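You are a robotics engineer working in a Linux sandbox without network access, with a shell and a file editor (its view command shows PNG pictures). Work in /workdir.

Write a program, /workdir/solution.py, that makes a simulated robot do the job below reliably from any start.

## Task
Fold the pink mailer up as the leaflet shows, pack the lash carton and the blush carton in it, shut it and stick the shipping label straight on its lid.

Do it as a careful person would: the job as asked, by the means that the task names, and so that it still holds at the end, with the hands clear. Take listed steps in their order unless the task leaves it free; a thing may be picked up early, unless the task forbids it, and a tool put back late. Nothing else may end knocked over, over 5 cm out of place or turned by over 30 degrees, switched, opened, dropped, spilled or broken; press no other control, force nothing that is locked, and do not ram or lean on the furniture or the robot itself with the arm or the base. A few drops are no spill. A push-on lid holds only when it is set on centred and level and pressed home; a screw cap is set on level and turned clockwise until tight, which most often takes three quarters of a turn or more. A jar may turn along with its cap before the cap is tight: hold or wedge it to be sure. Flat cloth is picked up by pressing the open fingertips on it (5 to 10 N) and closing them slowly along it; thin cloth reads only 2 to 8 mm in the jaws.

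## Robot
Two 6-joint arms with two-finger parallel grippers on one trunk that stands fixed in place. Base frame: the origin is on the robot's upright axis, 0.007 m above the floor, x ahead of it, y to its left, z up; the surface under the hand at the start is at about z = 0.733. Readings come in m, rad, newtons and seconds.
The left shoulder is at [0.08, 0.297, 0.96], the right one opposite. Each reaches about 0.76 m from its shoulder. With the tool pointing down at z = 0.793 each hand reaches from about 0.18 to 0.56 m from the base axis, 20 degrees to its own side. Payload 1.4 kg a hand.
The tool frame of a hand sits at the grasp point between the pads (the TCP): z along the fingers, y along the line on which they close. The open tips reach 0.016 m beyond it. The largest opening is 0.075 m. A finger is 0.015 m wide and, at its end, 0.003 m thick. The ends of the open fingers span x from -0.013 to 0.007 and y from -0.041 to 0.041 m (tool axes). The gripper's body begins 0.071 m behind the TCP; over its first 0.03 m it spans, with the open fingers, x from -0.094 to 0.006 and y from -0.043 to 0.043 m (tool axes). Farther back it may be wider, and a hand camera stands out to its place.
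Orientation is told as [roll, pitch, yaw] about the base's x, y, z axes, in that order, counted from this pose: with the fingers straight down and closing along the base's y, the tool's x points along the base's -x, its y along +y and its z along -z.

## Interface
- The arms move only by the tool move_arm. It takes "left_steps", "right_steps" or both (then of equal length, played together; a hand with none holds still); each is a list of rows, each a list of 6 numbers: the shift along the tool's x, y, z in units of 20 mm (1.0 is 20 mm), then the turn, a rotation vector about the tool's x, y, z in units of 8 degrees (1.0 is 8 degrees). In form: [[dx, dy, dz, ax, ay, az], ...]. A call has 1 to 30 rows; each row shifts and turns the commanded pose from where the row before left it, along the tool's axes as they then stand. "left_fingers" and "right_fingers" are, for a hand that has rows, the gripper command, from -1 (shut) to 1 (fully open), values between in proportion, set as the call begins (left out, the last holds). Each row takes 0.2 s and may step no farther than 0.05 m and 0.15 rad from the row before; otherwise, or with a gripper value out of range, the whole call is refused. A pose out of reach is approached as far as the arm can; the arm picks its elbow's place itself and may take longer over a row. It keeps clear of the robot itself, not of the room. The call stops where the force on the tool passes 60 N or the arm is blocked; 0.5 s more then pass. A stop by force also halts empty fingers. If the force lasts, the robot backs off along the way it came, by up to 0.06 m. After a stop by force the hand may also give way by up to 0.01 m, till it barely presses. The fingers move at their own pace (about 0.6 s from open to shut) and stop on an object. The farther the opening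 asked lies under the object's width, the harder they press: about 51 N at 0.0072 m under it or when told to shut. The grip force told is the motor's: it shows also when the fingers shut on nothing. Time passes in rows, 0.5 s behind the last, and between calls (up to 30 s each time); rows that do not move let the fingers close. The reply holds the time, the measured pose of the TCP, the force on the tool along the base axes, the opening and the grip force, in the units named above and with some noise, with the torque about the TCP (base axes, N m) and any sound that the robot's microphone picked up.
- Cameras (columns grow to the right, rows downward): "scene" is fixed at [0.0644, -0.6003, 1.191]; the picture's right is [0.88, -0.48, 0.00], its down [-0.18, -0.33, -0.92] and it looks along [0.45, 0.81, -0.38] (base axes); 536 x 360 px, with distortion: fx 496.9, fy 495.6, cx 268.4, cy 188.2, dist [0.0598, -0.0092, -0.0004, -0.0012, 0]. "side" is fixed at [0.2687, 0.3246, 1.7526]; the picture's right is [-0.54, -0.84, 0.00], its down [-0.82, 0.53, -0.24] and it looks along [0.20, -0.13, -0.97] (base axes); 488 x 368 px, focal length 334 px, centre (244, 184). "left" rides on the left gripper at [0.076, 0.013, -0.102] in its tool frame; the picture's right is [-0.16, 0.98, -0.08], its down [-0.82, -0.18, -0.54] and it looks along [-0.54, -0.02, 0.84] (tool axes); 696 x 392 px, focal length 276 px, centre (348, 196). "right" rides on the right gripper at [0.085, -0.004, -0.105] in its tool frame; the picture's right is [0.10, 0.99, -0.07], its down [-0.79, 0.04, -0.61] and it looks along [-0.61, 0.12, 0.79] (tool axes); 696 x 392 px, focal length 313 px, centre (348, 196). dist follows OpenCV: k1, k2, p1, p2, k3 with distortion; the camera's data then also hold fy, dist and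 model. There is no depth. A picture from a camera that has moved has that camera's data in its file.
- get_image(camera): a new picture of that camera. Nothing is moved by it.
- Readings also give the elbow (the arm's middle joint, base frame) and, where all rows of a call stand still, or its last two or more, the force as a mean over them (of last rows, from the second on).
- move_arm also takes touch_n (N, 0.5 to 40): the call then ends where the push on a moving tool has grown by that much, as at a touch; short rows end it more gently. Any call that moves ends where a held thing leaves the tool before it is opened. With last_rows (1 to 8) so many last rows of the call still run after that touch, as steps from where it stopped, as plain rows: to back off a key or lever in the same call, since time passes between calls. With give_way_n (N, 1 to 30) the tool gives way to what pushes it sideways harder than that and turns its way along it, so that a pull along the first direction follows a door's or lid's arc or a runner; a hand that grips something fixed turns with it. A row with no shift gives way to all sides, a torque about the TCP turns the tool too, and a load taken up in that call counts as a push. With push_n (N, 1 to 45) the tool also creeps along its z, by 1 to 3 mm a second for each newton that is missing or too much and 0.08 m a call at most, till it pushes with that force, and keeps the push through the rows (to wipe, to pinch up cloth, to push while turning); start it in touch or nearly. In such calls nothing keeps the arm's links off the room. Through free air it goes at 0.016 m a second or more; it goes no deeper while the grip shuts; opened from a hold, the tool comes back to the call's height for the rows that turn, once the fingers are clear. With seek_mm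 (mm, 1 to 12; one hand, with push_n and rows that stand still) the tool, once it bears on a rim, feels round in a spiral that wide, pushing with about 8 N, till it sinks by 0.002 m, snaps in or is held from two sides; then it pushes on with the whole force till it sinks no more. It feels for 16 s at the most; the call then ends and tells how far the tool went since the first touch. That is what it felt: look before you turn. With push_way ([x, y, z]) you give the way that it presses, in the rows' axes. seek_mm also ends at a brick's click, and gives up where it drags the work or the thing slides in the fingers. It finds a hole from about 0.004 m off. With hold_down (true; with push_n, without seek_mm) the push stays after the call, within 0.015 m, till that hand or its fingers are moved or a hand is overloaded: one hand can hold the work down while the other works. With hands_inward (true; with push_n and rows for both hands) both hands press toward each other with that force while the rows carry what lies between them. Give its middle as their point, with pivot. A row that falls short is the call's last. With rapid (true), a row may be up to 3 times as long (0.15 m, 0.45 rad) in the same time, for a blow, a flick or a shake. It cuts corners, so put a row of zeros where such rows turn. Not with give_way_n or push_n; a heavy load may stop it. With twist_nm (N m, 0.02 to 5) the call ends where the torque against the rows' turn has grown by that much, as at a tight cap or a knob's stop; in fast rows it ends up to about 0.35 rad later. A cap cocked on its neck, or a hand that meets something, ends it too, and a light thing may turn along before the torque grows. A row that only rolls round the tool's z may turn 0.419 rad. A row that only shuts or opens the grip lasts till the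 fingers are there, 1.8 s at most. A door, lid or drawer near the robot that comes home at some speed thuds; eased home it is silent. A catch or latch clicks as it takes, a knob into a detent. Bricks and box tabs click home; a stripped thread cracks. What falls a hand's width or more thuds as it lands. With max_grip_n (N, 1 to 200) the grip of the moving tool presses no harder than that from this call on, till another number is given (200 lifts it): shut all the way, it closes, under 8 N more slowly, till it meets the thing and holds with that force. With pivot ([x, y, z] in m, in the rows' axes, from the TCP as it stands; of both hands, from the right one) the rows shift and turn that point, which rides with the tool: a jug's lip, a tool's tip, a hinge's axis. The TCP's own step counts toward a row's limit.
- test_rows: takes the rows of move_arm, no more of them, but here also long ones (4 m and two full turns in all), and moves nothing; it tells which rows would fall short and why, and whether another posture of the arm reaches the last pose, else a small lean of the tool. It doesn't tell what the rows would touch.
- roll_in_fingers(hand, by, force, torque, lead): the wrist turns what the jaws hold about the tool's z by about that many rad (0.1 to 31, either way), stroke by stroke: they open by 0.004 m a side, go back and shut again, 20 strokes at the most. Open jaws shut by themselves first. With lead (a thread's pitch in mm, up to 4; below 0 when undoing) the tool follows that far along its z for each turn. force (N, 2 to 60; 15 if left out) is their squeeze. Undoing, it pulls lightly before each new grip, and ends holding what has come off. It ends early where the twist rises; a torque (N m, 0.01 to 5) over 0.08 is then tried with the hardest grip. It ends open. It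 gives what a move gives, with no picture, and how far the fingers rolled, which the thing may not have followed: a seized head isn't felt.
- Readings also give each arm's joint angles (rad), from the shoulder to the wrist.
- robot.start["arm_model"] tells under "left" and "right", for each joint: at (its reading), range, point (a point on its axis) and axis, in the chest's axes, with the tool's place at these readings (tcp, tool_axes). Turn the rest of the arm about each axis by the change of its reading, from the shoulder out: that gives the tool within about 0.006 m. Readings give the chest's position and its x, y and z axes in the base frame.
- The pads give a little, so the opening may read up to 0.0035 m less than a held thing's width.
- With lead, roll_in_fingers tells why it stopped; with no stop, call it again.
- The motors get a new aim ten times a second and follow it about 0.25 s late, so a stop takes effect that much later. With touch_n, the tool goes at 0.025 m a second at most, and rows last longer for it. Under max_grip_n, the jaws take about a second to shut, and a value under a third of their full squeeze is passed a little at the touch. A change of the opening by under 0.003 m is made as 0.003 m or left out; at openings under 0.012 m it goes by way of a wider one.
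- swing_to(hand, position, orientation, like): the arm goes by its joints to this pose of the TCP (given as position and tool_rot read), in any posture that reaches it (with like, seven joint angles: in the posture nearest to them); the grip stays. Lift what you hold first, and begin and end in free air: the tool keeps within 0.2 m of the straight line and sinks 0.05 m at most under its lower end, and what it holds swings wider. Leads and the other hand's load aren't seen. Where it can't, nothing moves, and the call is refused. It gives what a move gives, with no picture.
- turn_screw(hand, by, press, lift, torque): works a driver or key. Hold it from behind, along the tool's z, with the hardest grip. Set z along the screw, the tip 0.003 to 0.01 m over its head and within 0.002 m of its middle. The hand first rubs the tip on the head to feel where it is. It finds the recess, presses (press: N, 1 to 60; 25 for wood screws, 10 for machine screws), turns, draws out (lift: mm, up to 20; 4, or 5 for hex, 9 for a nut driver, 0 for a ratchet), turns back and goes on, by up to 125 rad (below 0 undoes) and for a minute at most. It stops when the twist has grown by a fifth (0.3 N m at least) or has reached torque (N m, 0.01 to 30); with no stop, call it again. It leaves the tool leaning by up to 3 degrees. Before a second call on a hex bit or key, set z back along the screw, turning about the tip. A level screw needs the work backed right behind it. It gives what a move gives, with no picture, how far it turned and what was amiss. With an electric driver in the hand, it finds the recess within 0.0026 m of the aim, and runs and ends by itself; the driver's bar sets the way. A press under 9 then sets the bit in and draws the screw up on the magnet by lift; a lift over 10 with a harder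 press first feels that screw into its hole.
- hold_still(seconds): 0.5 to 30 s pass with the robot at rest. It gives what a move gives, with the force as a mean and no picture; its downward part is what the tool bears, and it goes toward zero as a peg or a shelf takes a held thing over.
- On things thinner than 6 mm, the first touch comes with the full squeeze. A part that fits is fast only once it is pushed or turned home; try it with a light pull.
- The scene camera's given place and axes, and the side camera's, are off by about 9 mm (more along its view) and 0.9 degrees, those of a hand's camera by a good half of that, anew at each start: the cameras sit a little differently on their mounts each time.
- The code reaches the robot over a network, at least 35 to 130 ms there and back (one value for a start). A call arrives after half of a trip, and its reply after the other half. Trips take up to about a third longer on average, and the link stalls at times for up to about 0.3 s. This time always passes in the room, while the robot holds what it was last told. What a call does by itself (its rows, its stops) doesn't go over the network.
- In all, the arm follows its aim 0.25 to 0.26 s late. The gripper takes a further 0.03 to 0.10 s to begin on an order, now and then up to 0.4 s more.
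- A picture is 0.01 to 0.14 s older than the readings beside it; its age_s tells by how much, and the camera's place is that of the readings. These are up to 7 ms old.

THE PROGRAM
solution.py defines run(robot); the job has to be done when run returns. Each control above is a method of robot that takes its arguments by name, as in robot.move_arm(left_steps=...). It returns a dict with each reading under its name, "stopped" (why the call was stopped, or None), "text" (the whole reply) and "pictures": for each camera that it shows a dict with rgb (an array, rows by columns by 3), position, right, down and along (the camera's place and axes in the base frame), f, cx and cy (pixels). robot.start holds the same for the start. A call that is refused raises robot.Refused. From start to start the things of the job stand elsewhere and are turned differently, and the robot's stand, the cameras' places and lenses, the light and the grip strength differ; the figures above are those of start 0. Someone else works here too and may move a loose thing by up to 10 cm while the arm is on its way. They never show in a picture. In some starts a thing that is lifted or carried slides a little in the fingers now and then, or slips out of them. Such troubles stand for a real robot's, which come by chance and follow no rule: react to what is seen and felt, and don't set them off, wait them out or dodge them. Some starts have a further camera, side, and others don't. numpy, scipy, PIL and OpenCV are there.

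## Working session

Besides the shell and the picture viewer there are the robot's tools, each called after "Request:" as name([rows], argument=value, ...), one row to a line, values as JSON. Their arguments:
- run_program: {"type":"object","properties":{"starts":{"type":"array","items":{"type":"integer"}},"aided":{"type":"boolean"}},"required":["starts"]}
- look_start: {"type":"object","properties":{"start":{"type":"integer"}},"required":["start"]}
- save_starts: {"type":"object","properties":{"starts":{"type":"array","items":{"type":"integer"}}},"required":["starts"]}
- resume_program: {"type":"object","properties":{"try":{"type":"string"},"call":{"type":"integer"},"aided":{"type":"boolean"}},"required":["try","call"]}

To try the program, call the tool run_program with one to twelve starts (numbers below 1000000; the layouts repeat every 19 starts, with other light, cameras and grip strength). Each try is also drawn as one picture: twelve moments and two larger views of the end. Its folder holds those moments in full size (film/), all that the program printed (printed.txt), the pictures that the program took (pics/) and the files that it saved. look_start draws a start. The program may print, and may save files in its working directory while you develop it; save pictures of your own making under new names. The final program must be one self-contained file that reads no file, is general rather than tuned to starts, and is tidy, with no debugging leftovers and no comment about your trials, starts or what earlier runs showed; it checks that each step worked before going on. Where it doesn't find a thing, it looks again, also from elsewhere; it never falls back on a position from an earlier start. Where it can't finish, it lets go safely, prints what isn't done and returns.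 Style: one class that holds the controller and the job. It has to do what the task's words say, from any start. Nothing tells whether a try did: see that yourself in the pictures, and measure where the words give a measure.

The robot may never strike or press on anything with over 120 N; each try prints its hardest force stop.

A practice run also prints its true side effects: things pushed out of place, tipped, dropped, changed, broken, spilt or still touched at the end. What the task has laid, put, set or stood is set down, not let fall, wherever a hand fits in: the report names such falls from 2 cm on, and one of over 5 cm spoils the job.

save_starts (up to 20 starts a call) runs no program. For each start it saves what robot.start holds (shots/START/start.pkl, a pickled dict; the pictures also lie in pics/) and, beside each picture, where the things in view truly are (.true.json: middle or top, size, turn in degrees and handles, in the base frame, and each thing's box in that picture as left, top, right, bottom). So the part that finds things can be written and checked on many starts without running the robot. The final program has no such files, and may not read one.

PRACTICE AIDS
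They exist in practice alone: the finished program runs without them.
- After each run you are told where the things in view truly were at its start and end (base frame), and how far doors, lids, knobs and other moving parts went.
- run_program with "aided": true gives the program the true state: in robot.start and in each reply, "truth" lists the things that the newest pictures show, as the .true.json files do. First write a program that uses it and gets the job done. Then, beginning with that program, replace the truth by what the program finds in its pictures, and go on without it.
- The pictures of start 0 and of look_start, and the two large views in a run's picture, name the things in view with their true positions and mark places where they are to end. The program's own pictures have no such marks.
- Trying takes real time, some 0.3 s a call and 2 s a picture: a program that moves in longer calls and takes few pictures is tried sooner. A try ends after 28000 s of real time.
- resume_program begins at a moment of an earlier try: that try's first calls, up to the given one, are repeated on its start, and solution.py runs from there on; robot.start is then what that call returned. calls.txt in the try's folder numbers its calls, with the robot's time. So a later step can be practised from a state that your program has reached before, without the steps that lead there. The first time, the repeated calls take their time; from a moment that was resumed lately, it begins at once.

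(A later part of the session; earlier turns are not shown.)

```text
truly, parts that move: pink mailer left lid wing turns from 90 (shut) to 0 (open) degrees: 0 at the start, 0 to 172 on the way, 91.2 at the end; pink mailer tuck flap turns from 90 (shut) to 0 (open) degrees: -0 at the start, -0 to 158.6 on the way, 77.4 at the end; pink mailer lid turns from 90 (shut) to 0 (open) degrees: -0 at the start, -68.1 to 23.7 on the way, -3.8 at the end; pink mailer left back ear turns from 90 (shut) to 0 (open) degrees: 0 at the start, -78.8 to 169.4 on the way, 89.5 at the end; pink mailer back wall turns from 90 (shut) to 0 (open) degrees: -0 at the start, -0 to 162.6 on the way, 89.6 at the end; pink mailer right lid wing turns from 90 (shut) to 0 (open) degrees: 0 at the start, 0 to 172 on the way, 72.8 at the end; pink mailer left outer wall turns from 90 (shut) to 0 (open) degrees: -0 at the start, -5.3 to 90.4 on the way, 89.6 at the end; pink mailer left wall top turns from 90 (shut) to 0 (open) degrees: 0 at the start, 0 to 98.2 on the way, 85.5 at the end
Trouble while shutting the lid: the lid is not home.
Trouble while shutting the lid: the right hand can't reach [519. 125. 854.].
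Trouble while shutting the lid: the right hand can't reach [516. 129. 854.].
Trouble while shutting the lid: the right hand can't reach [516. 128. 854.].

start 308: the program ran to its end; ended at 270 s after 203 calls; force stops 0; side effects: none; picture: runs/103_start308/film.png
truly, at the start (base frame, m): pink mailer middle [0.383, 0.061, 0.742], turned -61.0 degrees; lash carton middle [0.612, 0.334, 0.749], turned -119.0 degrees; pink mailer inside top [0.386, 0.063, 0.744], turned -61.0 degrees; blush carton middle [0.444, 0.355, 0.75], turned -107.0 degrees; shipping label middle [0.52, -0.219, 0.816], turned -123.0 degrees; pink mailer left inner wall middle [0.286, 0.235, 0.742], turned to 0.0 degrees (shut 90.0, open 0.0); pink mailer front wall middle [0.306, 0.019, 0.742], turned to 0.0 degrees (shut 90.0, open 0.0); pink mailer left wall top middle [0.303, 0.205, 0.742], turned to 0.0 degrees (shut 90.0, open 0.0); pink mailer left outer wall middle [0.32, 0.175, 0.742], turned to -0.0 degrees (shut 90.0, open 0.0); pink mailer right front ear middle [0.365, -0.086, 0.742], turned to -0.0 degrees (shut 90.0, open 0.0); pink mailer left back ear middle [0.4, 0.208, 0.742], turned to 0.0 degrees (shut 90.0, open 0.0); pink mailer left front ear middle [0.249, 0.124, 0.742], turned to -0.0 degrees (shut 90.0, open 0.0); pink mailer right outer wall middle [0.446, -0.053, 0.742], turned to -0.0 degrees (shut 90.0, open 0.0); pink mailer left lid wing middle [0.482, 0.242, 0.742], turned to 0.0 degrees (shut 90.0, open 0.0); pink mailer right wall top middle [0.463, -0.083, 0.742], turned to 0.0 degrees (shut 90.0, open 0.0); pink mailer back wall middle [0.46, 0.104, 0.742], turned to -0.0 degrees (shut 90.0, open 0.0)
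truly, at the end (base frame, m): pink mailer middle [0.325, -0.044, 0.758], turned -65.0 degrees; lash carton middle [0.593, 0.487, 0.749], turned -161.0 degrees; pink mailer inside top [0.329, -0.042, 0.758], turned -65.0 degrees; blush carton middle [0.393, 0.471, 0.75], turned -152.0 degrees; shipping label middle [0.52, -0.219, 0.816], turned -123.0 degrees; pink mailer right inner wall middle [0.411, -0.223, 0.759], turned to -0.0 degrees (shut 90.0, open 0.0); pink mailer right front ear middle [0.301, -0.188, 0.782], turned to 0.1 degrees (shut 90.0, open 0.0); pink mailer right wall top middle [0.396, -0.192, 0.759], turned to -0.0 degrees (shut 90.0, open 0.0); pink mailer left back ear middle [0.351, 0.099, 0.752], turned to 21.2 degrees (shut 90.0, open 0.0); pink mailer right outer wall middle [0.381, -0.161, 0.758], turned to 0.7 degrees (shut 90.0, open 0.0); pink mailer left lid wing middle [0.434, 0.13, 0.743], turned to 0.0 degrees (shut 90.0, open 0.0); pink mailer left wall top middle [0.254, 0.105, 0.759], turned to -0.0 degrees (shut 90.0, open 0.0); pink mailer left outer wall middle [0.269, 0.074, 0.758], turned to 0.7 degrees (shut 90.0, open 0.0); pink mailer left inner wall middle [0.24, 0.136, 0.759], turned to -0.0 degrees (shut 90.0, open 0.0); label feeder middle [0.553, -0.241, 0.778], turned -123.0 degrees; pink mailer right back ear middle [0.453, -0.116, 0.743], turned to 0.0 degrees (shut 90.0, open 0.0)
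truly, parts that move: pink mailer left inner wall turns from 90 (shut) to 0 (open) degrees: 0 at the start, 0 to 0 on the way, -0 at the end; pink mailer front wall turns from 90 (shut) to 0 (open) degrees: 0 at the start, 0 to 0.1 on the way, 0 at the end; pink mailer left wall top turns from 90 (shut) to 0 (open) degrees: 0 at the start, 0 to 0 on the way, -0 at the end; pink mailer left outer wall turns from 90 (shut) to 0 (open) degrees: -0 at the start, -0 to 0.7 on the way, 0.7 at the end; pink mailer right front ear turns from 90 (shut) to 0 (open) degrees: -0 at the start, -0 to 0.1 on the way, 0.1 at the end; pink mailer left back ear turns from 90 (shut) to 0 (open) degrees: 0 at the start, 0 to 42.7 on the way, 21.2 at the end; pink mailer left front ear turns from 90 (shut) to 0 (open) degrees: -0 at the start, -0 to 41.6 on the way, 16.1 at the end; pink mailer right outer wall turns from 90 (shut) to 0 (open) degrees: -0 at the start, -0 to 0.7 on the way, 0.7 at the end
Trouble while raising the front and back walls: a move fell short (out of reach).
Trouble while raising the front and back walls: a move fell short (out of reach).
Trouble while raising the front and back walls: a move fell short (stopped in row 19 (right hand): the arm was blocked (arm near the robot's body); the commanded pose is now the measured one).
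Trouble while raising the front and back walls: a move fell short (stopped in row 19 (right hand): the arm was blocked (arm near the robot's body); the commanded pose is now the measured one).
```

```bash
cd /workdir; for s in 316 310 317 320 315 306; do echo "## $s"; awk '/\] behind/{p=1} p&&/\] (over|88|bent|grip|50|68|70|72|shut) /{print} /\] shut/{exit}' runs/103_start$s/out.txt | sed -E "s/ F\[[^]]*\]//g; s/^\[([0-9]+) [0-9.]+\]/\1/; s/ (lbe|lfe|rbe|rfe|liw|low|lwt|riw|row|rwt|bw|fw)=-?[0-9]+//g; s/ .lw=(8[89]|9[0-6])//g; s/\[ /[/g" | tr -s ' '; done
```

```text
## 316
460 over l[0 1 1] w65.8 box[3 -2 0] -1 llw=73 tf=43
461 68 l[-3 4 1] w65.8 box[3 -2 0] -1 llw=73 l=19 tf=65
462 88 l[-4 -1 -3] w65.8 box[3 -2 0] -1 llw=73 l=19 tf=86
463 bent l[-5 2 -9] w66.1 box[2 -2 0] -2 llw=73 l=14 tf=130
464 grip l[-5 -8 -7] w44.2 box[2 -2 0] -2 llw=73 l=19 tf=120
469 50 l[-2 26 21] w45.1 box[3 -6 2] -1 tilt2 llw=73 l=23 tf=138
470 68 l[-2 43 56] w45.9 box[3 -6 6] -1 tilt5 llw=73 l=23 tf=159
471 70 l[3 23 13] w48.2 box[5 -33 0] 4 llw=73 l=18 tf=128
472 72 l[1 30 15] w70.3 box[5 -34 0] 4 llw=73 l=10 tf=87
473 shut l[5 30 40] w70.3 box[5 -33 2] 3 tilt2 llw=73 l=22 tf=94
## 310
489 over l[0 0 0] w65.6 box[1 -2 0] -0 rlw=72 tf=38
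490 68 l[-2 4 -1] w65.4 box[1 -2 0] -0 l=19 rlw=72 tf=62
491 88 l[-3 -1 -2] w65.8 box[1 -2 0] -0 l=19 rlw=73 tf=85
492 bent l[-6 1 -10] w65.8 box[-1 6 0] -6 l=19 rlw=74 tf=121
493 grip l[-6 -4 -12] w44.2 box[0 1 0] -5 l=18 rlw=73 tf=125
498 50 l[0 11 6] w44.5 box[3 -30 0] -1 l=23 rlw=73 tf=136
499 68 l[6 30 38] w45.1 box[7 -42 0] -0 l=23 rlw=72 tf=159
500 70 l[5 21 14] w47.7 box[6 -43 0] -0 l=12 rlw=72 tf=122
501 72 l[5 26 14] w69.8 box[6 -44 0] -1 l=4 rlw=72 tf=93
502 shut l[8 44 40] w70.1 box[6 -43 10] -1 tilt10 l=23 rlw=72 tf=97
## 317
540 over l[1 0 0] w65.8 box[-2 -4 0] -2 tf=46
541 68 l[-5 -2 -3] w65.8 box[-3 1 0] -5 l=21 tf=68
542 88 l[-8 -3 -9] w65.8 box[-2 7 0] -12 l=26 tf=78 BENT{'r': 2}
543 bent l[-16 7 -13] w66.1 box[1 24 0] -36 l=33 tf=90 BENT{'r': 2}
544 grip l[-8 2 -5] w44.7 box[12 16 0] -26 l=37 tf=84 BENT{'r': 2}
550 50 l[-12 -19 -23] w44.1 box[19 -2 0] -21 l=76 tf=61
551 68 l[-8 -12 -18] w44.1 box[24 3 0] -21 l=85 tf=61
552 70 l[-9 -12 -13] w48.1 box[23 -1 0] -20 l=84 tf=50
553 72 l[-7 -5 -10] w69.9 box[25 1 0] -21 l=83 tf=50
554 shut l[-1 7 9] w69.9 box[28 10 0] -22 l=87 tf=34
## 320
504 over l[0 0 0] w66.1 box[-2 -0 0] 1 tf=45
505 68 l[-2 0 0] w66.1 box[-2 2 0] -0 l=24 tf=63
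506 88 l[-4 -6 -10] w66.1 box[-3 8 0] -3 l=29 tf=77
507 bent l[-12 -3 -12] w66.3 box[-5 25 0] -19 l=33 tf=92
508 grip l[-9 -7 -6] w45.2 box[-2 26 0] -20 l=42 tf=70
513 50 l[-13 -14 -24] w45.2 box[-0 13 0] -17 l=78 tf=55
514 68 l[-10 -11 -17] w45.2 box[1 14 0] -16 l=85 tf=61
515 70 l[-10 -10 -13] w48.3 box[1 10 0] -14 l=85 tf=46
516 72 l[-8 -4 -10] w70.3 box[2 12 0] -15 l=84 tf=46
517 shut l[-2 3 11] w70.1 box[5 16 0] -15 l=87 tf=34
## 315
439 over l[0 0 -1] w65.7 box[-3 -3 0] -1 l=-4 tf=45
440 68 l[-3 0 2] w65.7 box[-3 -2 0] -1 l=16 tf=72
441 88 l[-6 -3 -4] w65.7 box[-4 2 0] -4 l=19 tf=85
442 bent l[-12 6 -8] w66.0 box[-9 15 0] -16 l=21 tf=112
443 grip l[-10 6 -3] w44.6 box[-6 11 0] -17 l=23 tf=114
448 50 l[-11 -3 -3] w44.6 box[0 0 0] -15 l=59 tf=104
450 68 l[-1 4 11] w43.6 box[10 10 0] -13 l=67 tf=105
451 70 l[-14 -19 -19] w47.5 box[-1 -8 0] -10 l=89 tf=91
452 72 l[-13 -14 -17] w69.6 box[0 -8 0] -10 l=89 tf=91
453 shut l[-8 -6 4] w69.6 box[2 -3 0] -10 l=92 tf=88
## 306
491 over l[0 0 0] w66.0 box[1 -1 0] 0 tf=46
492 68 l[-2 0 -1] w66.0 box[1 -1 0] -1 l=19 tf=72
493 88 l[-5 -4 -10] w66.0 box[-1 3 0] -3 l=22 tf=86
494 bent l[-12 2 -15] w66.0 box[-6 14 0] -12 l=24 tf=116
495 grip l[-10 4 -8] w42.5 box[-5 11 0] -12 l=23 tf=120
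500 50 l[-11 -8 -19] w42.2 box[0 -2 0] -11 l=69 tf=109
501 68 l[0 7 9] w44.7 box[12 12 0] -11 l=72 tf=105
502 70 l[-3 -3 -9] w47.7 box[7 -8 0] -11 l=79 tf=99
503 72 l[-6 0 -10] w69.7 box[6 -10 0] -10 l=81 tf=98
504 shut l[-7 0 3] w69.5 box[5 -12 0] -10 l=92 tf=88
```

```bash
cd /workdir && cat > y.sh <<'E'
#!/bin/bash
sed -E "s/ F\[[^]]*\]//g; s/^\[([0-9]+) ([0-9.]+)\]/\1${T:+ \\2}/; s/ (${H:-lbe|lfe|rbe|rfe|liw|low|lwt|riw|row|rwt|bw|fw})=-?[0-9]+//g; s/\[ /[/g; s/-0([] ])/0\1/g" | tr -s ' ' | cut -c1-${W:-150}
E
chmod +x y.sh; for s in 316 310 315; do echo "## $s"; awk '/state.*packed/{p=1} p&&/\] (90|135|170|off|seen)|!/{print} /state.*tuck/{exit}' runs/103_start$s/out.txt | grep -v tf= | T=1 ./y.sh | sed 's/ box.[^]]*. -*[0-9]*//' | grep -A3 " 135 "; done
cat > t85.py <<'E'
from lay import *
for n,self in layouts():
  if n in(0,1,9,13,14):
    self.box=self.places['lid']; o=[]
    for a,cam in((36,(0,-1,0)),(44,(0,-1,0)),(36,(-.5,-1,0))):
        p=self.near('right',(-24,66,32),slant(a,0),cam); o+=[(arm_joints('right',p[0]@pose(-TIP))[0]/DEG).round(),round(self.ease('right',p))]
    print(n,*o)
E
python3 t85.py
```

```text
## 316
401 552.6 135 l[3 7 13] w65.8 llw=122 l=-17
402 554.1 170 l[-10 2 11] w5.3 llw=172
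403 560.9 off l[1 0 2] w65.8 llw=72
408 562.7 seen 4% llw=72 l=-12
--
433 599.6 135 r[-3 6 3] w65.5 llw=72 l=-16 rlw=131
434 601.0 170 r[9 2 0] w5.9 llw=73 rlw=172
435 608.0 off r[1 0 -4] w65.5 llw=73 rlw=93
440 609.8 seen 2% llw=73 l=-8 rlw=93
## 310
429 633.2 135 l[3 10 11] w65.9 llw=122 l=-17
430 634.7 170 l[-8 2 4] w5.1 llw=172
431 641.4 off l[0 2 1] w66.2 llw=92 l=-11
436 643.3 seen 3% lw+4 llw=92 l=-11
--
461 681.9 135 r[-4 3 8] w65.6 llw=92 l=-15 rlw=129
462 683.4 170 r[11 0 2] w5.8 llw=92 rlw=172
463 690.2 off r[-1 -3 0] w65.8 llw=92 l=-10 rlw=72
468 692.1 seen 3% llw=92 l=-10 rlw=72
## 315
380 558.1 135 l[3 8 7] w66.7 llw=129 l=-17
381 559.5 170 l[-9 1 1] w5.3 llw=172
382 566.6 off l[0 2 1] w65.7 llw=93
387 568.4 seen 3% llw=93 l=-7
--
411 604.6 135 r[1 6 6] w65.7 llw=93 l=-17 rlw=122
412 606.0 170 r[15 0 -3] w5.0 llw=93 rlw=172
413 613.7 off r[0 -2 -3] w65.7 llw=93 rlw=95
418 615.6 seen 3% llw=93 l=-6 rlw=95
0 [ 28.  88. -76. -29.  32. -31.] -13 [ 26.  80. -57. -44.  39. -32.] 0 [ 29.  86. -76. -29.  32. -10.] -16
1 [ 22.  73. -50. -36.  34. -24.] 6 [ 20.  70. -41. -46.  41. -24.] 17 [ 24.  72. -52. -36.  33.  -4.] 5
9 [ 22.  73. -49. -38.  34. -24.] 7 [ 20.  71. -41. -47.  41. -24.] 18 [ 24.  73. -51. -37.  33.  -4.] 6
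13 [ 29.  87. -76. -29.  32. -32.] -18 [ 27.  83. -63. -42.  39. -33.] -4 [ 30.  86. -76. -29.  31. -11.] -20
14 [ 24.  77. -56. -36.  33. -27.] 1 [ 22.  73. -45. -47.  41. -27.] 12 [ 25.  77. -59. -34.  33.  -6.] -1
```

```bash
cd /workdir && cat > t85.py <<'E'
from lay import *
exec(open('t84.py').read().split('for hand in')[0].split('534)')[1].replace('(-20,','(-4,'))
for n,self in layouts():
  if n in(0,1,9,13,14,16):
    self.box=self.places['lid']; o=[self.box[:2,3]]
    for a,x in((46,-30),(50,-30),(54,-24)):
        P=[self.near('right',p,slant(a,0)) for p in((x,66,30),(x,76,45),(-100,76,100))]; o+=[[round(self.ease('right',p)) for p in P]]
    print(n,*o,[round(self.ease('left',*pts('left',l))) for l in(.46,.55,.62)])
E
python3 t85.py
```

```text
0 [445.  90.] [5, -5, 6] [11, 1, 11] [14, 5, 16] [15, 22, 25]
1 [445.  30.] [21, 10, 10] [25, 15, 14] [25, 19, 17] [-3, 6, 13]
9 [445.  30.] [21, 11, 12] [24, 15, 15] [18, 19, 18] [1, 10, 17]
13 [445. 100.] [2, -8, 4] [8, -2, 9] [11, 2, 14] [14, 20, 24]
14 [445.  50.] [17, 6, 10] [21, 11, 14] [24, 15, 18] [7, 16, 22]
16 [445.  30.] [21, 10, 11] [25, 15, 14] [25, 19, 17] [-2, 7, 14]
```

```bash
cd /workdir && cat > p1.py <<'E'
from ed import sub
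sub('f_lid','(-20, 229.2 + radius, -gap)','(-4, 229.2 + radius, -gap)')
sub('f_lid','[0.46, 0, 0]','[0.58, 0, 0]')
sub('f_lid','lambda x=-55, y=64.5, z=40, push=0: self.near(other, (x, y, z), slant(36, 0)','lambda x=-28, y=64.5, z=31, push=0: self.near(other, (x, y, z), slant(52, 0)')
sub('f_lid','fingers={other: 0}, speed=200, **{other: [behind(-130, 75, 100), behind(-55, 75, 45), behind()]}','fingers={other: 52}, speed=200, **{other: [behind(-150, 60, 120), behind(-100, 74, 95), behind(-34, 74, 40), behind()]}')
sub('f_lid','[self.shifted(other, by) for by in ((-10, 10, 10), (-80, 10, 100))]','[behind(-40, 72, 45), behind(-100, 72, 110)]')
sub('f_lid','((135, 50), (145, 26), (170, 10), (170, 10))','[(135, 50), (145, 26)] + [(170, 10)] * 12')
sub('h_job','''        if angles[wing] < 70:
            if angles[wing] < 40 or angles["lid"] < -12:
                self.turn_wing(hand)
            self.fold_wing(hand)
            self.locate([hand], {wing: 93})
            require(angles[wing] >= 70, "the wing sprang back too far")
''','''        if angles[wing] < 40:
            self.turn_wing(hand)
        for _ in range(3):
            if angles[wing] < 83:
                self.fold_wing(hand)
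                self.locate([hand], {wing: 85})
        require(angles[wing] >= 83, "the wing sprang back too far")
''')
E
python3 p1.py; for s in 317 320; do echo "## $s"; grep -B16 -m1 "TROUBLE.*build_side" runs/103_start$s/out.txt | H='lbe|lfe|rbe|rfe|riw|row|rwt|l|llw' ./y.sh; done
```

```text
## 317
320 up l[-5 -3 -4] w2.0 r[-5 -4 4] w2.6 box[-7 -1 3] 0 tilt2 fw=90 low=90 lwt=4
322 off l[1 -1 -2] w30.2 r[-3 -2 4] w2.6 box[-5 0 2] 0 tilt1 bw=88 fw=90 low=44
327 seen 2% box[-2 0 1] 0 bw=88 fw=90 low=44
328 under l[-2 2 2] w0.0 box[-1 0 0] 0 bw=88 fw=90 low=44
329 up l[2 0 0] w0.0 box[-1 0 0] 0 fw=90 liw=5 low=90 lwt=6
330 open l[8 1 4] w64.1 box[-1 0 0] 0 fw=90 liw=8 low=90 lwt=16
331 55 l[2 -1 1] w64.1 box[-2 -1 0] 0 fw=90 liw=14 low=90 lwt=40
332 105 l[-3 -2 0] w58.0 box[-2 -1 0] 0 fw=90 liw=15 low=84 lwt=92
333 48 l[0 -9 -6] w48.1 box[-1 -1 0] 0 bw=88 fw=90 liw=36 low=88 lwt=98
334 38 l[0 -12 -6] w36.0 box[-1 -1 0] 0 bw=88 fw=90 liw=52 low=90 lwt=99
335 29 l[1 -8 -1] w29.3 box[0 2 0] -1 bw=88 fw=90 liw=63 low=89 lwt=98
336 soft 24 l[2 -7 -3] w8.7 box[0 3 1] -1 bw=88 fw=90 liw=106 low=90 lwt=74
337 pressed 14 l[4 -6 6] w9.0 box[2 4 0] -2 bw=88 fw=90 liw=103 low=90 lwt=77
338 pressed 12 l[4 -6 5] w9.0 box[2 4 0] -2 bw=88 fw=90 liw=102 low=90 lwt=78
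339 pressed 14 l[4 -5 6] w9.0 box[2 4 0] -2 bw=88 fw=90 liw=102 low=90 lwt=78
 ! 340 561.3 ['stopped in row 2 (left hand): the force on the tool passed its limit at 60 N (the readings are from after the stop); the commanded pose
TROUBLE lock_side:1466 <build_side:1789 a move fell short (stopped in row 2 (left hand): the force on the tool passed its limit at 60 N (the readings 
## 320
250 up l[-2 -4 -4] w2.1 r[-1 0 4] w2.7 box[-4 2 2] -1 tilt1 fw=90 low=90 lwt=4
252 off l[-1 1 -1] w30.0 r[-1 1 3] w2.7 box[-4 1 0] -1 bw=89 fw=90 low=44
257 seen 2% box[-2 -1 0] -1 bw=89 fw=90 low=44
258 under l[0 -2 1] w0.0 box[-2 -1 0] -1 bw=89 fw=90 low=44
259 up l[4 -2 1] w0.0 box[-2 -1 0] -1 fw=90 liw=4 low=90 lwt=5
260 open l[8 1 2] w63.8 box[-2 -1 0] -1 fw=90 liw=8 low=90 lwt=15
261 55 l[2 -3 -2] w63.8 box[-2 -1 0] -1 fw=90 liw=14 low=90 lwt=44
262 105 l[-4 -4 -2] w57.8 box[-2 -1 0] -1 fw=90 liw=19 low=86 lwt=92
263 48 l[2 -10 -8] w47.9 box[-2 -1 0] -1 bw=89 fw=90 liw=39 low=89 lwt=98
264 38 l[2 -13 -9] w38.0 box[-2 -1 0] 0 bw=89 fw=90 liw=53 low=90 lwt=99
265 29 l[3 -14 -2] w29.6 box[-1 0 0] -1 bw=89 fw=90 liw=61 low=90 lwt=99
266 soft 24 l[3 -11 -4] w8.9 box[0 2 0] -2 bw=89 fw=90 liw=107 low=90 lwt=74
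267 pressed 14 l[4 -12 5] w8.7 box[0 2 0] -2 bw=89 fw=89 liw=106 low=90 lwt=74
268 pressed 12 l[4 -12 5] w8.7 box[0 2 0] -2 bw=89 fw=89 liw=106 low=90 lwt=74
269 pressed 14 l[4 -11 5] w8.9 box[0 2 0] -2 bw=89 fw=89 liw=104 low=90 lwt=76
 ! 270 390.7 ['stopped in row 2 (left hand): the force on the tool passed its limit at 60 N (the readings are from after the stop); the commanded pose
TROUBLE lock_side:1466 <build_side:1789 a move fell short (stopped in row 2 (left hand): the force on the tool passed its limit at 60 N (the readings 
```

```bash
cd /workdir && cat t70.py; cat > t86.py <<'E'
from lib import *
import sys
L=pickle.load(open(f'runs/{sys.argv[1]}/log.pkl','rb')); h=sys.argv[4]
for name,k,r,st in L:
    n=r.get('n',0)
    if int(sys.argv[2])<=n<=int(sys.argv[3]) and 'left_position' in r:
        j=MailerJob.__new__(MailerJob); j.reading=r; j.__dict__.update(pickle.loads(st))
        print(n,r['time'],len(k.get(h+'_steps',[])),k.get('max_grip_n'),r[h+'_finger_force'],'F',j.force(h),'q',(j.read_joints(h)/DEG).round(),'aim',(arm_joints(h,j.aim[h])[0]/DEG).round(),'lead',(j.aim[h]-j.read_tool(h))[:3,3].round(),'load',j.goal[h][1][0])
E
python3 t86.py 103_start317 336 341 left | tr -s ' '; python3 t86.py 103_start320 266 271 left| tr -s ' '; grep -h "pressed" runs/103*/out.txt | sed -E 's/.*\] pressed ([0-9]+) (.).*F\[([^]]*)\] w([0-9.]+).*/\1\2 \3/' | tr -s ' ' | tr '\n' ';'
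```

```text
from lib import *
import sys
L=pickle.load(open(f'runs/{sys.argv[1]}/log.pkl','rb'))
for name,k,r,st in L:
    if name in('move_arm','hold_still') and int(sys.argv[2])<=r['n']<=int(sys.argv[3]):
        d=pickle.loads(st); j=MailerJob.__new__(MailerJob); j.reading=r; s=str(r['n'])
        for h in sys.argv[4:]:
            q=j.read_joints(h); c=arm_joints(h,d['aim'][h])[0]; F=arm_frames(h,q); p=carry(F[6],TIP)
            J=np.array([joint_torques(F,p,e[:3],e[3:]) for e in np.eye(6)]).T; w=np.linalg.solve(J,(c-q)*STIFFNESS); R=d['box'][:3,:3].T
            s+=f" q{(q/DEG).round()} d{((c-q)/DEG).round()} F{R@w[:3]} T{R@w[3:]/100} gap{np.linalg.norm((d['aim'][h]-F[6])[:3,3]):.0f}"
        print(s.replace('.  ',' ').replace('. ',' ').replace('.]',']').replace('  ',' '))
336 556.4 14 24 23.8 F [-0.5 0.2 -3. ] q [-21. 23. 47. -99. 12. 20.] aim [ -21. 23. 46. -101. 13. 20.] lead [10. 0. 5.] load [0. 0. 1.]
337 558.0 5 7 24.2 F [-3.6 0.1 21.8] q [ -21. 24. 47. -100. 13. 20.] aim [-21. 29. 50. -97. 12. 20.] lead [-47. 20. -36.] load [ 0. 0. -14.]
338 559.3 3 200 24.8 F [-4.4 -0.4 18. ] q [ -21. 24. 48. -101. 13. 20.] aim [-21. 28. 49. -98. 13. 20.] lead [-39. 17. -32.] load [ 0. 0. -12.]
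339 560.5 3 7 24.0 F [-3.5 -0.2 20.2] q [ -21. 24. 48. -102. 13. 20.] aim [-21. 29. 50. -97. 12. 20.] lead [-47. 19. -36.] load [ 0. 0. -14.]
340 561.3 3 7 0.0 F [ 0. -0.6 -0.3] q [ -21. 25. 47. -102. 13. 20.] aim [-21. 29. 50. -96. 12. 20.] lead [-57. 22. -35.] load [ 0. 0. -16.]
341 562.8 3 None 0.0 F [ 0.2 0.4 -0.1] q [ -21. 25. 47. -102. 14. 20.] aim [ -21. 25. 47. -102. 13. 20.] lead [ 3. -2. 1.] load [0. 0. 0.]
266 385.8 14 24 23.1 F [-3.7 2.1 -1.8] q [-33. 26. 38. -90. 16. 28.] aim [-33. 26. 37. -92. 18. 29.] lead [14. 1. 5.] load [0. 0. 1.]
267 387.4 5 7 22.8 F [-5.3 1.2 24.3] q [-33. 26. 38. -90. 17. 28.] aim [-33. 32. 41. -88. 17. 29.] lead [-39. 29. -41.] load [ 0. 0. -14.]
268 388.6 3 200 22.6 F [-4.9 1.3 22.6] q [-33. 26. 38. -90. 17. 28.] aim [-33. 31. 40. -89. 17. 29.] lead [-31. 25. -37.] load [ 0. 0. -12.]
269 389.8 3 7 22.5 F [-4.4 0.2 22. ] q [-33. 26. 39. -91. 17. 28.] aim [-33. 32. 41. -88. 17. 29.] lead [-39. 29. -41.] load [ 0. 0. -14.]
270 390.7 3 7 0.2 F [ 0. 0.1 -0.4] q [-33. 27. 39. -93. 18. 29.] aim [-33. 32. 41. -87. 17. 29.] lead [-53. 34. -42.] load [ 0. 0. -16.]
271 392.1 3 None 0.1 F [ 0.7 0.8 -0.1] q [-33. 27. 39. -93. 17. 29.] aim [-33. 27. 39. -93. 18. 29.] lead [ 2. -1. 1.] load [0. 0. 0.]
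14r 1 -5 20;12r 0 -5 19;14r -0 -5 19;16r 0 -3 18;22r 1 -4 26;14r 2 -4 17;12r 3 -2 15;14r 3 -3 18;16r 1 -1 20;14l -1 -3 19;14r 1 -5 22;12r 3 -4 21;14r -0 -5 22;16r 0 -2 17;22r 1 -3 25;14l 0 -5 22;12l -1 -2 20;14l -0 -4 21;16l -1 -1 17;22l -1 0 22;14r -2 -1 17;14l 1 -4 19;12l 1 -4 18;14l 1 -4 20;16l 1 -3 19;22l -1 -2 23;14r -1 -1 19;12r -1 -2 14;14r -1 -2 17;16r -0 -1 16;22r 1 -2 24;14l -1 -4 21;12l -0 -3 18;14l 0 -4 21;16l -0 -2 20;22l 0 -2 24;14r -0 -1 16;14l -0 -2 19;14r 3 -4 16;12r -1 -1 12;14r -1 -2 15;16r 1 -3 18;22r 2 -2 24;14l -0 -4 22;12l 0 -4 18;14l 0 -4 20;14r -0 -2 16;12r 0 -3 12;14r 1 -2 15;16r -0 -3 17;22r -0 -2 24;14l 1 -2 18;12l 1 -1 14;14l 1 -2 17;16l -1 -3 19;22l -0 -3 24;14r -1 -4 17;12r 2 -6 16;14r 1 -5 17;16r 0 -1 18;22r 0 -4 24;14l -1 -5 24;12l -1 -5 23;14l -0 -4 22;
```

```bash
cd /workdir && cat > p1.py <<'E'
from ed import sub
sub('e_fold','[astride(12, 10, press)] * 3}','[astride(12, 10, p) for p in (2, 2, 4, press, press, press, 2)]}')
E
python3 p1.py; echo 318; awk '/state.*walls/{p=1} p{print} /TROUBLE.*build/{exit}' runs/103_start318/out.txt | H='lbe|lfe|l|llw' ./y.sh | head -44; echo 305;  awk '/state.*rside/{p=1} p{print} /TROUBLE.*build/{exit}' runs/103_start305/out.txt | H='rbe|rfe|l|llw|riw|row|rwt' ./y.sh | sed -n 14,36p
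```

```text
318
== state 117 walls
120 grip l[-2 1 -4] w2.1 box[3 -1 1] -3 bw=83 fw=68 BENT{'l': 12}
122 hold l[1 -10 -7] w2.2 box[7 -10 7] -3 tilt4 bw=88 fw=86 low=4 BENT{'l': 12}
127 seen 5% l+14 box[3 -4 7] 3 tilt4 bw=88 fw=86 low=4 rbe=-44
128 at r[0 2 2] w0.0 box[3 -4 7] -3 tilt4 bw=88 fw=87 low=4 rbe=-44 BENT{'r': 7}
129 90 r[-1 8 8] w0.0 box[3 -4 7] -3 tilt4 bw=87 fw=87 low=4 rbe=106
130 140 r[-3 8 9] w0.0 box[3 -4 7] -3 tilt4 bw=83 fw=87 low=4 rbe=172
131 off r[-1 0 0] w0.0 box[3 -4 7] -3 tilt4 bw=85 fw=87 low=4 rbe=91
137 seen 5% l+9 rbe+5 box[7 0 6] -1 tilt4 bw=85 fw=87 low=4 rbe=91
138 at r[0 0 3] w0.0 box[7 0 6] -1 tilt4 bw=85 fw=87 low=4 rbe=91
139 90 r[16 -24 -8] w0.0 box[-2 9 3] 4 tilt2 bw=85 fw=88 rbe=91 rfe=55 row=-6
140 140 r[32 -14 -9] w0.0 box[-1 4 0] 1 bw=85 fw=88 rbe=91 rfe=111
141 off r[0 1 -2] w0.0 box[-2 5 1] 1 bw=85 fw=87 rbe=91 rfe=57
147 seen 4% l+5 box[-1 2 0] -1 bw=85 fw=87 rbe=91 rfe=57
148 astride r[0 -2 1] w34.0 box[-1 2 0] -1 bw=85 fw=87 rbe=91 rfe=57
150 pulled r[-1 4 10] w4.3 box[-1 1 2] -1 tilt2 bw=92 fw=88 rbe=90 rfe=57
152 by r[2 -1 -1] w66.3 box[-1 1 0] -1 bw=90 fw=87 rfe=57
154 lifted l[1 -8 -9] w2.7 box[4 -8 36] -3 tilt10 bw=87 fw=38 rbe=90 rfe=57 BENT{'l': 3}
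155 at r[3 2 1] w66.3 box[3 -8 36] -3 tilt10 bw=87 fw=38 rbe=90 rfe=57
157 pinch r[4 0 -10] w2.1 l[6 -13 -9] w2.1 box[8 -6 3] -2 tilt2 bw=87 fw=87 rbe=90 rfe=57 riw=6 row=10 rwt=24 BENT{'l': 4}
158 up r[70 4 -28] w2.1 l[10 -13 -3] w2.4 box[13 -6 10] -2 tilt5 bw=87 fw=84 low=5 rbe=90 rfe=60 riw=4 row=17 rwt=83
160 off r[-2 3 1] w30.1 l[8 -13 -8] w2.1 box[12 -7 4] -3 tilt2 bw=87 fw=87 rbe=90 rfe=57 rwt=41
165 seen 5% l+7 ro+26 box[3 1 3] -1 tilt2 bw=87 fw=88 rbe=90 rfe=57 rwt=41
166 under r[1 -1 -1] w0.0 box[2 1 3] 0 tilt2 bw=87 fw=88 rbe=90 rfe=57 rwt=41
167 up r[-11 1 8] w0.0 box[2 1 2] -1 tilt1 bw=87 fw=88 rbe=90 rfe=57 rwt=41
168 open r[-11 -1 0] w64.1 box[2 1 2] 0 tilt1 bw=87 fw=88 rbe=90 rfe=57 rwt=41
169 55 r[-3 -9 -9] w64.1 box[2 1 2] 0 tilt1 bw=87 fw=88 rbe=90 rfe=57 rwt=41
170 105 r[23 -10 -18] w58.1 box[2 1 1] 0 tilt1 bw=87 fw=88 rbe=90 rfe=57 rwt=41
171 48 r[20 -8 -19] w48.1 box[2 1 1] 0 tilt1 bw=87 fw=88 rbe=90 rfe=63 rwt=41
172 38 r[15 -10 -14] w38.1 box[1 1 1] -1 bw=87 fw=88 rbe=90 rfe=68 rwt=41
173 29 r[9 -9 -6] w29.1 box[1 2 0] 0 bw=87 fw=88 rbe=90 rfe=76 rwt=41
174 soft 24 r[-2 -1 -2] w2.4 box[1 2 0] 0 bw=87 fw=87 rbe=90 rfe=90 rwt=41
181 seen 4% l+4 ro+9 ri+16 box[-4 2 0] -1 bw=87 fw=87 rbe=90 rfe=57 rwt=41
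TROUBLE build_side:1792 the inner wall did not lock
305
301 seen 3% box[4 1 0] -1 bw=89 fw=91 lbe=89 lfe=84
302 by l[3 1 10] w65.6 box[4 1 0] -1 bw=89 fw=91 lbe=89 lfe=84
304 lifted r[4 -4 -6] w2.4 box[6 0 40] 0 tilt1 bw=89 fw=90 lbe=89 lfe=84
305 at l[4 -3 8] w65.6 box[6 0 40] 0 tilt1 bw=89 fw=90 lbe=89 lfe=84
307 pinch l[13 -2 10] w2.0 r[-1 -2 1] w2.4 box[3 3 1] -1 bw=89 fw=90 lbe=89 lfe=85 low=36
308 up l[-2 -3 6] w2.0 r[-5 -1 4] w2.4 box[-3 3 4] -1 tilt2 fw=90 lbe=90 lfe=90 low=90
310 off l[3 1 9] w30.3 r[-4 -1 3] w2.4 box[-3 3 3] -1 tilt1 bw=89 fw=90 lbe=89 lfe=86 low=44
315 seen 5% lo+6 box[1 -1 2] -1 tilt1 bw=89 fw=90 lbe=89 lfe=86 low=44
316 under l[-8 12 23] w0.0 box[7 2 0] -3 bw=89 fw=90 lbe=89 lfe=86 low=47
317 up l[21 7 31] w0.0 box[7 2 0] -3 fw=90 lbe=90 lfe=90 liw=5 low=90 lwt=8
318 open l[13 10 25] w63.6 box[7 2 0] -3 fw=90 lbe=89 lfe=85 liw=22 low=36 lwt=37
319 55 l[12 8 22] w63.6 box[7 2 0] -3 fw=90 lbe=89 lfe=85 liw=23 low=31 lwt=68
320 105 l[-5 6 14] w57.5 box[7 2 0] -2 fw=90 lbe=89 lfe=84 liw=21 lwt=100
321 48 l[4 2 11] w47.6 box[6 2 0] -2 bw=89 fw=90 lbe=89 lfe=84 liw=20 lwt=125
322 38 l[11 -2 12] w38.4 box[6 2 0] -2 bw=89 fw=90 lbe=89 lfe=88 liw=20 lwt=136
323 29 l[13 -2 17] w29.2 box[6 2 0] -2 bw=89 fw=90 lbe=89 lfe=91 liw=16 low=3 lwt=132
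324 soft 24 l[6 1 15] w2.7 box[6 1 0] -2 bw=89 fw=90 lbe=89 lfe=87 liw=8 low=15 lwt=70
331 seen 4% lo+5 li+29 box[4 -1 0] -1 bw=89 fw=90 lbe=89 lfe=84 liw=8 low=15 lwt=70
TROUBLE build_side:1792 the inner wall did not lock
```

```bash
cd /workdir && python3 t86.py 103_start318 120 122 left | tr -s ' '; python3 - <<'E'
from t74 import *
j=job('103_start318',122); print({k:v[:2,3] for k,v in j.places.items()}, j.trim, j.errors['left']/DEG)
j=job('103_start318',119); print(j.box[:2,3],yaw_of(j.box)/DEG,j.angles['front'])
j=job('103_start305',302); print(j.trim['left']/DEG,j.adrift)
E
echo 318; awk '/state.*placed/{p=1} p{print} /state.*walls/{exit}' runs/103_start318/out.txt | H='liw|riw|lwt|rwt|row|rfe|llw' ./y.sh | tail -22; echo 305; awk '/state.*placed/{p=1} p{print} /state.*walls/{exit}' runs/103_start305/out.txt | H='liw|riw|lwt|rwt|row|rfe|llw' ./y.sh | grep -B12 -A4 TROUBLE
```

```text
120 177.6 2 200 54.6 F [ 0.5 0.1 -2.3] q [ -35. 0. 81. -124. -6. -48.] aim [ -36. -0. 81. -123. -6. -47.] lead [-4. -0. -2.] load [0. 0. 0.]
121 179.8 7 None 54.7 F [-1.2 0.2 1.3] q [ -3. 13. 74. -124. -39. -92.] aim [ -3. 13. 73. -124. -40. -92.] lead [ 2. -1. 1.] load [0. 0. 0.]
122 181.9 6 None 55.6 F [-4.4 -6.5 15. ] q [ -4. 23. 42. -71. -37. -94.] aim [ -3. 26. 43. -70. -33. -92.] lead [-27. 19. -27.] load [ 0. 0. -12.5]
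{'flat': array([391.1,  83.8]), 'right': array([420., 170.]), 'left': array([415.,  70.]), 'lid': array([445.,  70.]), 'walls': array([425., 120.])} {'left': array([ 0.,  0.,  0., -0., -0., -0.]), 'right': array([0., 0., 0., 0., 0., 0.])} [  2.3   0.7   0.3   4.6  -0.6   2.9   0.2   0.9   0.1 160.2  11.9 -18.6]
[353.7 156.2] -70.36953816241449 62.96549501360789
[-0.1  0.4 -0.2 -0.   0.3  0.2] set()
318
89 over l[0 -2 -6] w2.0 box[0 -3 0] -1 bw=22 fw=54 lbe=20 lfe=39
91 pinch r[-1 -1 1] w2.4 box[0 -4 0] -2 bw=22 fw=52 lbe=20 lfe=39
92 off l[2 -4 -9] w26.1 box[-1 -1 1] -2 tilt1 bw=21 fw=49 lbe=20 lfe=22
93 bent r[-4 7 10] w2.1 box[-5 16 5] -1 tilt3 bw=21 fw=121 lfe=22 low=-12 BENT{'r': 8}
95 by l[-1 -3 -8] w71.6 box[-3 2 0] -1 fw=46 lbe=19 BENT{'r': 3, 'l': 7}
96 in l[-7 -1 -8] w71.6 box[-3 2 0] -1 bw=20 fw=46 lbe=19 BENT{'l': 6}
97 swung l[3 -7 -12] w26.7 r[-3 0 -1] w2.1 box[-4 -3 15] -1 tilt13 bw=24 fw=59 lbe=19
98 swung l[3 -7 -15] w8.8 r[-4 1 1] w2.1 box[-6 -10 36] -1 tilt26 bw=25 fw=76 lbe=19
99 swung l[1 -4 -13] w8.7 r[-3 -2 -1] w2.1 box[-6 -22 50] -1 tilt41 bw=29 fw=94 lbe=19
100 swung l[-1 -4 -13] w8.8 r[-3 -4 0] w2.1 box[-6 -32 59] 0 tilt52 bw=33 fw=108 lbe=19
101 lid l[-1 -4 -14] w2.1 r[-3 -4 0] w2.1 box[-6 -33 59] 0 tilt52 bw=34 fw=108 lbe=19
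102 bend (126, -4, 10, 6) l[3 -10 -4] w2.2 r[16 -4 -15] w2.6 box[7 -20 38] 4 tilt7 bw=129 fw=66 lbe=14 lfe=19 low=-10 l=-13
103 bend (140, -14, 11, 7) l[0 -11 -10] w2.2 r[10 -4 -1] w2.7 box[1 -8 19] 5 tilt8 bw=138 fw=66 lfe=19 l=-20
104 bend (142, -42, 4, 18) l[1 -26 -22] w2.2 r[6 -10 1] w2.2 box[-3 -16 0] 6 bw=148 fw=63 lbe=-28 lfe=19 l=-54
105 bend (148, -50, 2, 28) l[1 -25 -22] w2.1 r[7 -9 1] w2.2 box[-3 -16 0] 6 bw=152 fw=63 lbe=-41 lfe=19 l=-60
106 held l[2 -27 -30] w2.1 r[7 -9 1] w2.2 box[-3 -16 0] 6 bw=162 fw=63 lbe=-76 lfe=19 l=-70
107 held l[2 -27 -30] w2.1 r[6 -9 1] w2.2 box[-3 -16 0] 6 fw=63 lbe=-78 lfe=19 l=-71 rbe=-78
108 bend (100, -26, 0.5, 0) l[2 -13 -12] w2.0 r[6 -5 1] w2.1 box[0 -9 2] 3 tilt2 bw=95 fw=64 lbe=-44 l=-26
109 off l[1 0 -8] w40.0 box[0 -9 0] 2 bw=93 fw=62 lbe=-44 l=-34 rbe=-44
117 seen 17% lfe-16 lbe+46 rbe+102 box[-58 2 1] 4 bw=83 fw=61 lbe=-44 lfe=19 l=-43 rbe=-44
117 seen 2% t-7 box[-1 2 1] 5 bw=83 fw=61 lbe=-44 lfe=19 l=-43 rbe=-44
== state 117 walls
305
130 drawn l[2 -1 0] w2.0 box[6 0 0] 0 bw=29 lbe=41
131 hold r[0 -4 7] w0.0 box[6 0 0] 0 bw=29 lbe=42
132 off l[1 -4 -7] w25.8 box[6 0 0] 0 bw=22 lbe=21
137 seen 2% lbe+4 box[6 0 0] 0 bw=22 lbe=21
139 V l[1 3 -3] w0.0 box[6 0 0] 0 bw=22 lbe=21 lfe=41
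141 before l[-1 -4 -2] w29.9 box[6 0 0] 0 bw=22 lbe=21 lfe=15
142 in l[0 -1 1] w29.9 box[6 0 0] 0 bw=22 lbe=21 lfe=16
143 under l[-2 -1 -2] w30.3 box[6 0 0] 0 bw=22 lbe=21 lfe=36
144 grip l[1 0 3] w2.0 box[6 0 0] 1 bw=22 lbe=21 lfe=40
145 50 l[0 0 -4] w2.0 box[6 0 0] 1 bw=22 fw=53 lbe=21 lfe=41
146 over l[-1 -1 -4] w2.0 box[7 -3 0] -1 bw=21 fw=52 lbe=21 lfe=40
 ! 147 190.3 ['stopped in row 4 (right hand): the force on the tool passed its limit at 60 N (the readings are from after the stop); the commanded pos
TROUBLE raise_front_wall:1302 <raise_walls:1762 a move fell short (stopped in row 4 (right hand): the force on the tool passed its limit at 60 N (the 
161 seen 6% f+20 b-18 l+7 t-5 lfe+31 lo+6 rfe+16 ro+8 ri-6 box[4 1 14] 0 tilt14 bw=21 fw=27 lbe=21 lfe=21
164 grip r[-1 1 5] w2.0 box[2 -4 5] -1 tilt4 bw=20 fw=41 lfe=21
165 bent r[-11 5 3] w2.0 box[-9 11 5] 1 tilt3 bw=20 fw=123 lfe=20 low=-11 BENT{'r': 4}
167 by l[3 -2 10] w72.1 box[3 -4 1] 0 tilt1 bw=20 fw=46 lbe=21 lfe=17 BENT{'l': 11}
```

```bash
cd /workdir && awk '/state.*cal/{p=1} p{print} /^.89 /{exit}' runs/103_start318/out.txt | H='liw|riw|lwt|rwt|row|rfe|llw' W=110 ./y.sh | grep -v " g " | tail -28; python3 t86.py 103_start318 92 96 left | tr -s ' ';  grep -H "!" runs/103*/out.txt | grep -v heard | cut -c15-17,27-170 | head -30
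```

```text
== state 32 cal
36 over (18, np.float64(-19.982357788085938)) l[0 -1 -1] w67.0 box[0 0 0] 0 
45 grip l[-1 -2 -2] w45.1 box[0 0 0] 0 
46 up l[-2 -6 -7] w45.1 box[0 0 0] 0 
52 down l[0 5 5] w45.1 box[0 0 0] 0 
58 seen 3% box[-2 1 0] 0 
== state 58 placed
59 hold r[3 2 6] w0.0 box[-2 1 0] 0 
61 V l[-9 1 -10] w0.0 box[-2 1 0] 0 lbe=33
63 before l[0 -4 -7] w30.0 box[-2 1 0] 0 lbe=11
64 in l[0 -3 -7] w30.0 box[-2 1 0] 0 lbe=13
65 under l[-2 -6 -13] w30.1 box[-2 1 0] 0 lbe=29
66 grip l[3 -5 -4] w2.0 box[-2 1 0] 0 lbe=41
67 58 l[1 -6 -3] w2.1 box[-2 1 0] 0 bw=57 lbe=39
69 free l[2 -6 -1] w2.0 box[-2 2 0] 0 bw=30 lbe=40
73 drawn l[1 -2 -1] w2.0 box[0 -1 0] 0 bw=29 lbe=40
74 hold r[0 4 11] w0.0 box[0 -1 0] 0 bw=29 lbe=40
75 off l[1 -6 -15] w26.1 box[0 -1 0] 0 bw=22 lbe=20
80 seen 4% box[-2 -1 0] 0 bw=22 lbe=20
82 V l[-8 -2 -9] w0.0 box[-2 -1 0] 0 bw=22 lbe=20 lfe=33
84 before l[2 -6 -4] w30.0 box[-2 -1 0] 0 bw=22 lbe=20 lfe=12
85 in l[0 -4 -3] w30.0 box[-2 -1 0] 0 bw=22 lbe=20 lfe=15
86 under l[-3 -4 -7] w30.1 box[-2 -1 0] 0 bw=22 lbe=20 lfe=33
87 grip l[2 -3 0] w2.1 box[-1 -1 0] 0 bw=22 lbe=20 lfe=41
88 50 l[1 -1 -7] w2.1 box[-1 -1 0] 0 bw=22 fw=55 lbe=20 lfe=40
89 over l[0 -2 -6] w2.0 box[0 -3 0] -1 bw=22 fw=54 lbe=20 lfe=39
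92 113.8 5 None 0.0 F [-0.2 -0.8 -1. ] q [ 14. 49. 5. -29. -39. 6.] aim [ 14. 48. 5. -29. -39. 6.] lead [1. 1. 2.] load [0. 0. 0.]
93 118.1 18 None 0.0 F [-0.9 -0.8 -0.3] q [ 18. 48. 0. -22. -37. 1.] aim [ 18. 48. -0. -21. -36. 1.] lead [-0. 1. 2.] load [0. 0. 0.]
94 120.7 0 None 0.2 F [-1.1 -0.2 -0.1] q [ 18. 48. 0. -22. -37. 1.] aim [ 18. 48. -0. -21. -36. 1.] lead [-0. 1. 2.] load [0. 0. 0.]
95 124.0 12 None 0.0 F [ 9.1 3.8 -0.7] q [ 11. 78. -54. -32. -52. -8.] aim [ 11. 79. -54. -32. -52. -8.] lead [-1. -2. -4.] load [0. 0. 0.]
96 125.5 4 None 0.2 F [-6. -0.1 1.5] q [ 3. 78. -54. -38. -52. 1.] aim [ 3. 79. -54. -38. -53. 1.] lead [-3. -7. -4.] load [0. 0. 0.]
305   ! 49 51.8 ['stopped in row 2 (left hand): the held thing left the tool; the commanded pose is now the measured one']
305   ! 68 76.2 ['stopped in row 2 (left hand): the held thing left the tool; the commanded pose is now the measured one']
305   ! 147 190.3 ['stopped in row 4 (right hand): the force on the tool passed its limit at 60 N (the readings are from after the stop); the comma
306   ! 49 56.1 ['stopped in row 2 (left hand): the held thing left the tool; the commanded pose is now the measured one']
306   ! 207 309.5 ['stopped in row 4 (right hand): the held thing left the tool; the commanded pose is now the measured one']
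306   ! 299 435.9 ['stopped in row 1 (left hand): the held thing left the tool; the commanded pose is now the measured one']
306   ! 390 555.8 ['stopped in row 2 (left hand): the held thing left the tool; the commanded pose is now the measured one']
308   ! 47 49.1 ['stopped in row 2 (left hand): the held thing left the tool; the commanded pose is now the measured one']
308   ! 64 70.8 ['stopped in row 2 (left hand): the held thing left the tool; the commanded pose is now the measured one']
308   ! 138 169.2 ['the left forearm leant on something, up to 6 N']
308   ! 139 170.8 ['the left forearm leant on something, up to 5 N']
308   ! 144 178.0 ["left hand out of reach, approached as far as the arm can: row 5 (row 5: the arm would meet the robot's body; short by 0.016 m a
308   ! 146 180.3 ["left hand out of reach, approached as far as the arm can: row 2 (row 2: the arm would meet the robot's body; short by 0.022 m a
308   ! 147 181.3 ["left hand out of reach, approached as far as the arm can: row 2 (row 2: the arm would meet the robot's body; short by 0.023 m a
308   ! 151 187.7 ['right hand out of reach, approached as far as the arm can: row 5 (row 5: joint 4 at its end (1 is at the shoulder); short by 0.
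308   ! 164 211.4 ["left hand out of reach, approached as far as the arm can: row 4 (row 4: the arm would meet the robot's body; short by 0.006 m a
308   ! 180 236.1 ["stopped in row 19 (right hand): the arm was blocked (arm near the robot's body); the commanded pose is now the measured one"]
308   ! 195 258.4 ["stopped in row 19 (right hand): the arm was blocked (arm near the robot's body); the commanded pose is now the measured one"]
315   ! 271 403.3 ['stopped in row 1 (left hand): the held thing left the tool; the commanded pose is now the measured one']
315   ! 449 658.8 ['stopped in row 4 (left hand): the held thing left the tool; the commanded pose is now the measured one']
317   ! 147 193.5 ['stopped (left hand): the arm was blocked; the commanded pose is now the measured one']
317   ! 154 241.1 ['left hand out of reach, approached as far as the arm can: row 6 (row 6: joint 6 at its end (1 is at the shoulder); short by 0.0
317   ! 254 440.6 ['stopped in row 1 (right hand): the held thing left the tool; the commanded pose is now the measured one']
317   ! 340 561.3 ['stopped in row 2 (left hand): the force on the tool passed its limit at 60 N (the readings are from after the stop); the comman
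317   ! 439 692.9 ['stopped in row 2 (left hand): the held thing left the tool; the commanded pose is now the measured one']
317   ! 549 853.3 ['stopped in row 5 (left hand): the held thing left the tool; the commanded pose is now the measured one']
319   ! 81 84.9 ['stopped in row 2 (left hand): the held thing left the tool; the commanded pose is now the measured one']
319   ! 237 320.3 ['stopped in row 1 (right hand): the held thing left the tool; the commanded pose is now the measured one']
319   ! 370 503.1 ['stopped in row 2 (left hand): the held thing left the tool; the commanded pose is now the measured one']
319   ! 683 867.1 ['stopped in row 2 (left hand): the held thing left the tool; the commanded pose is now the measured one']
```

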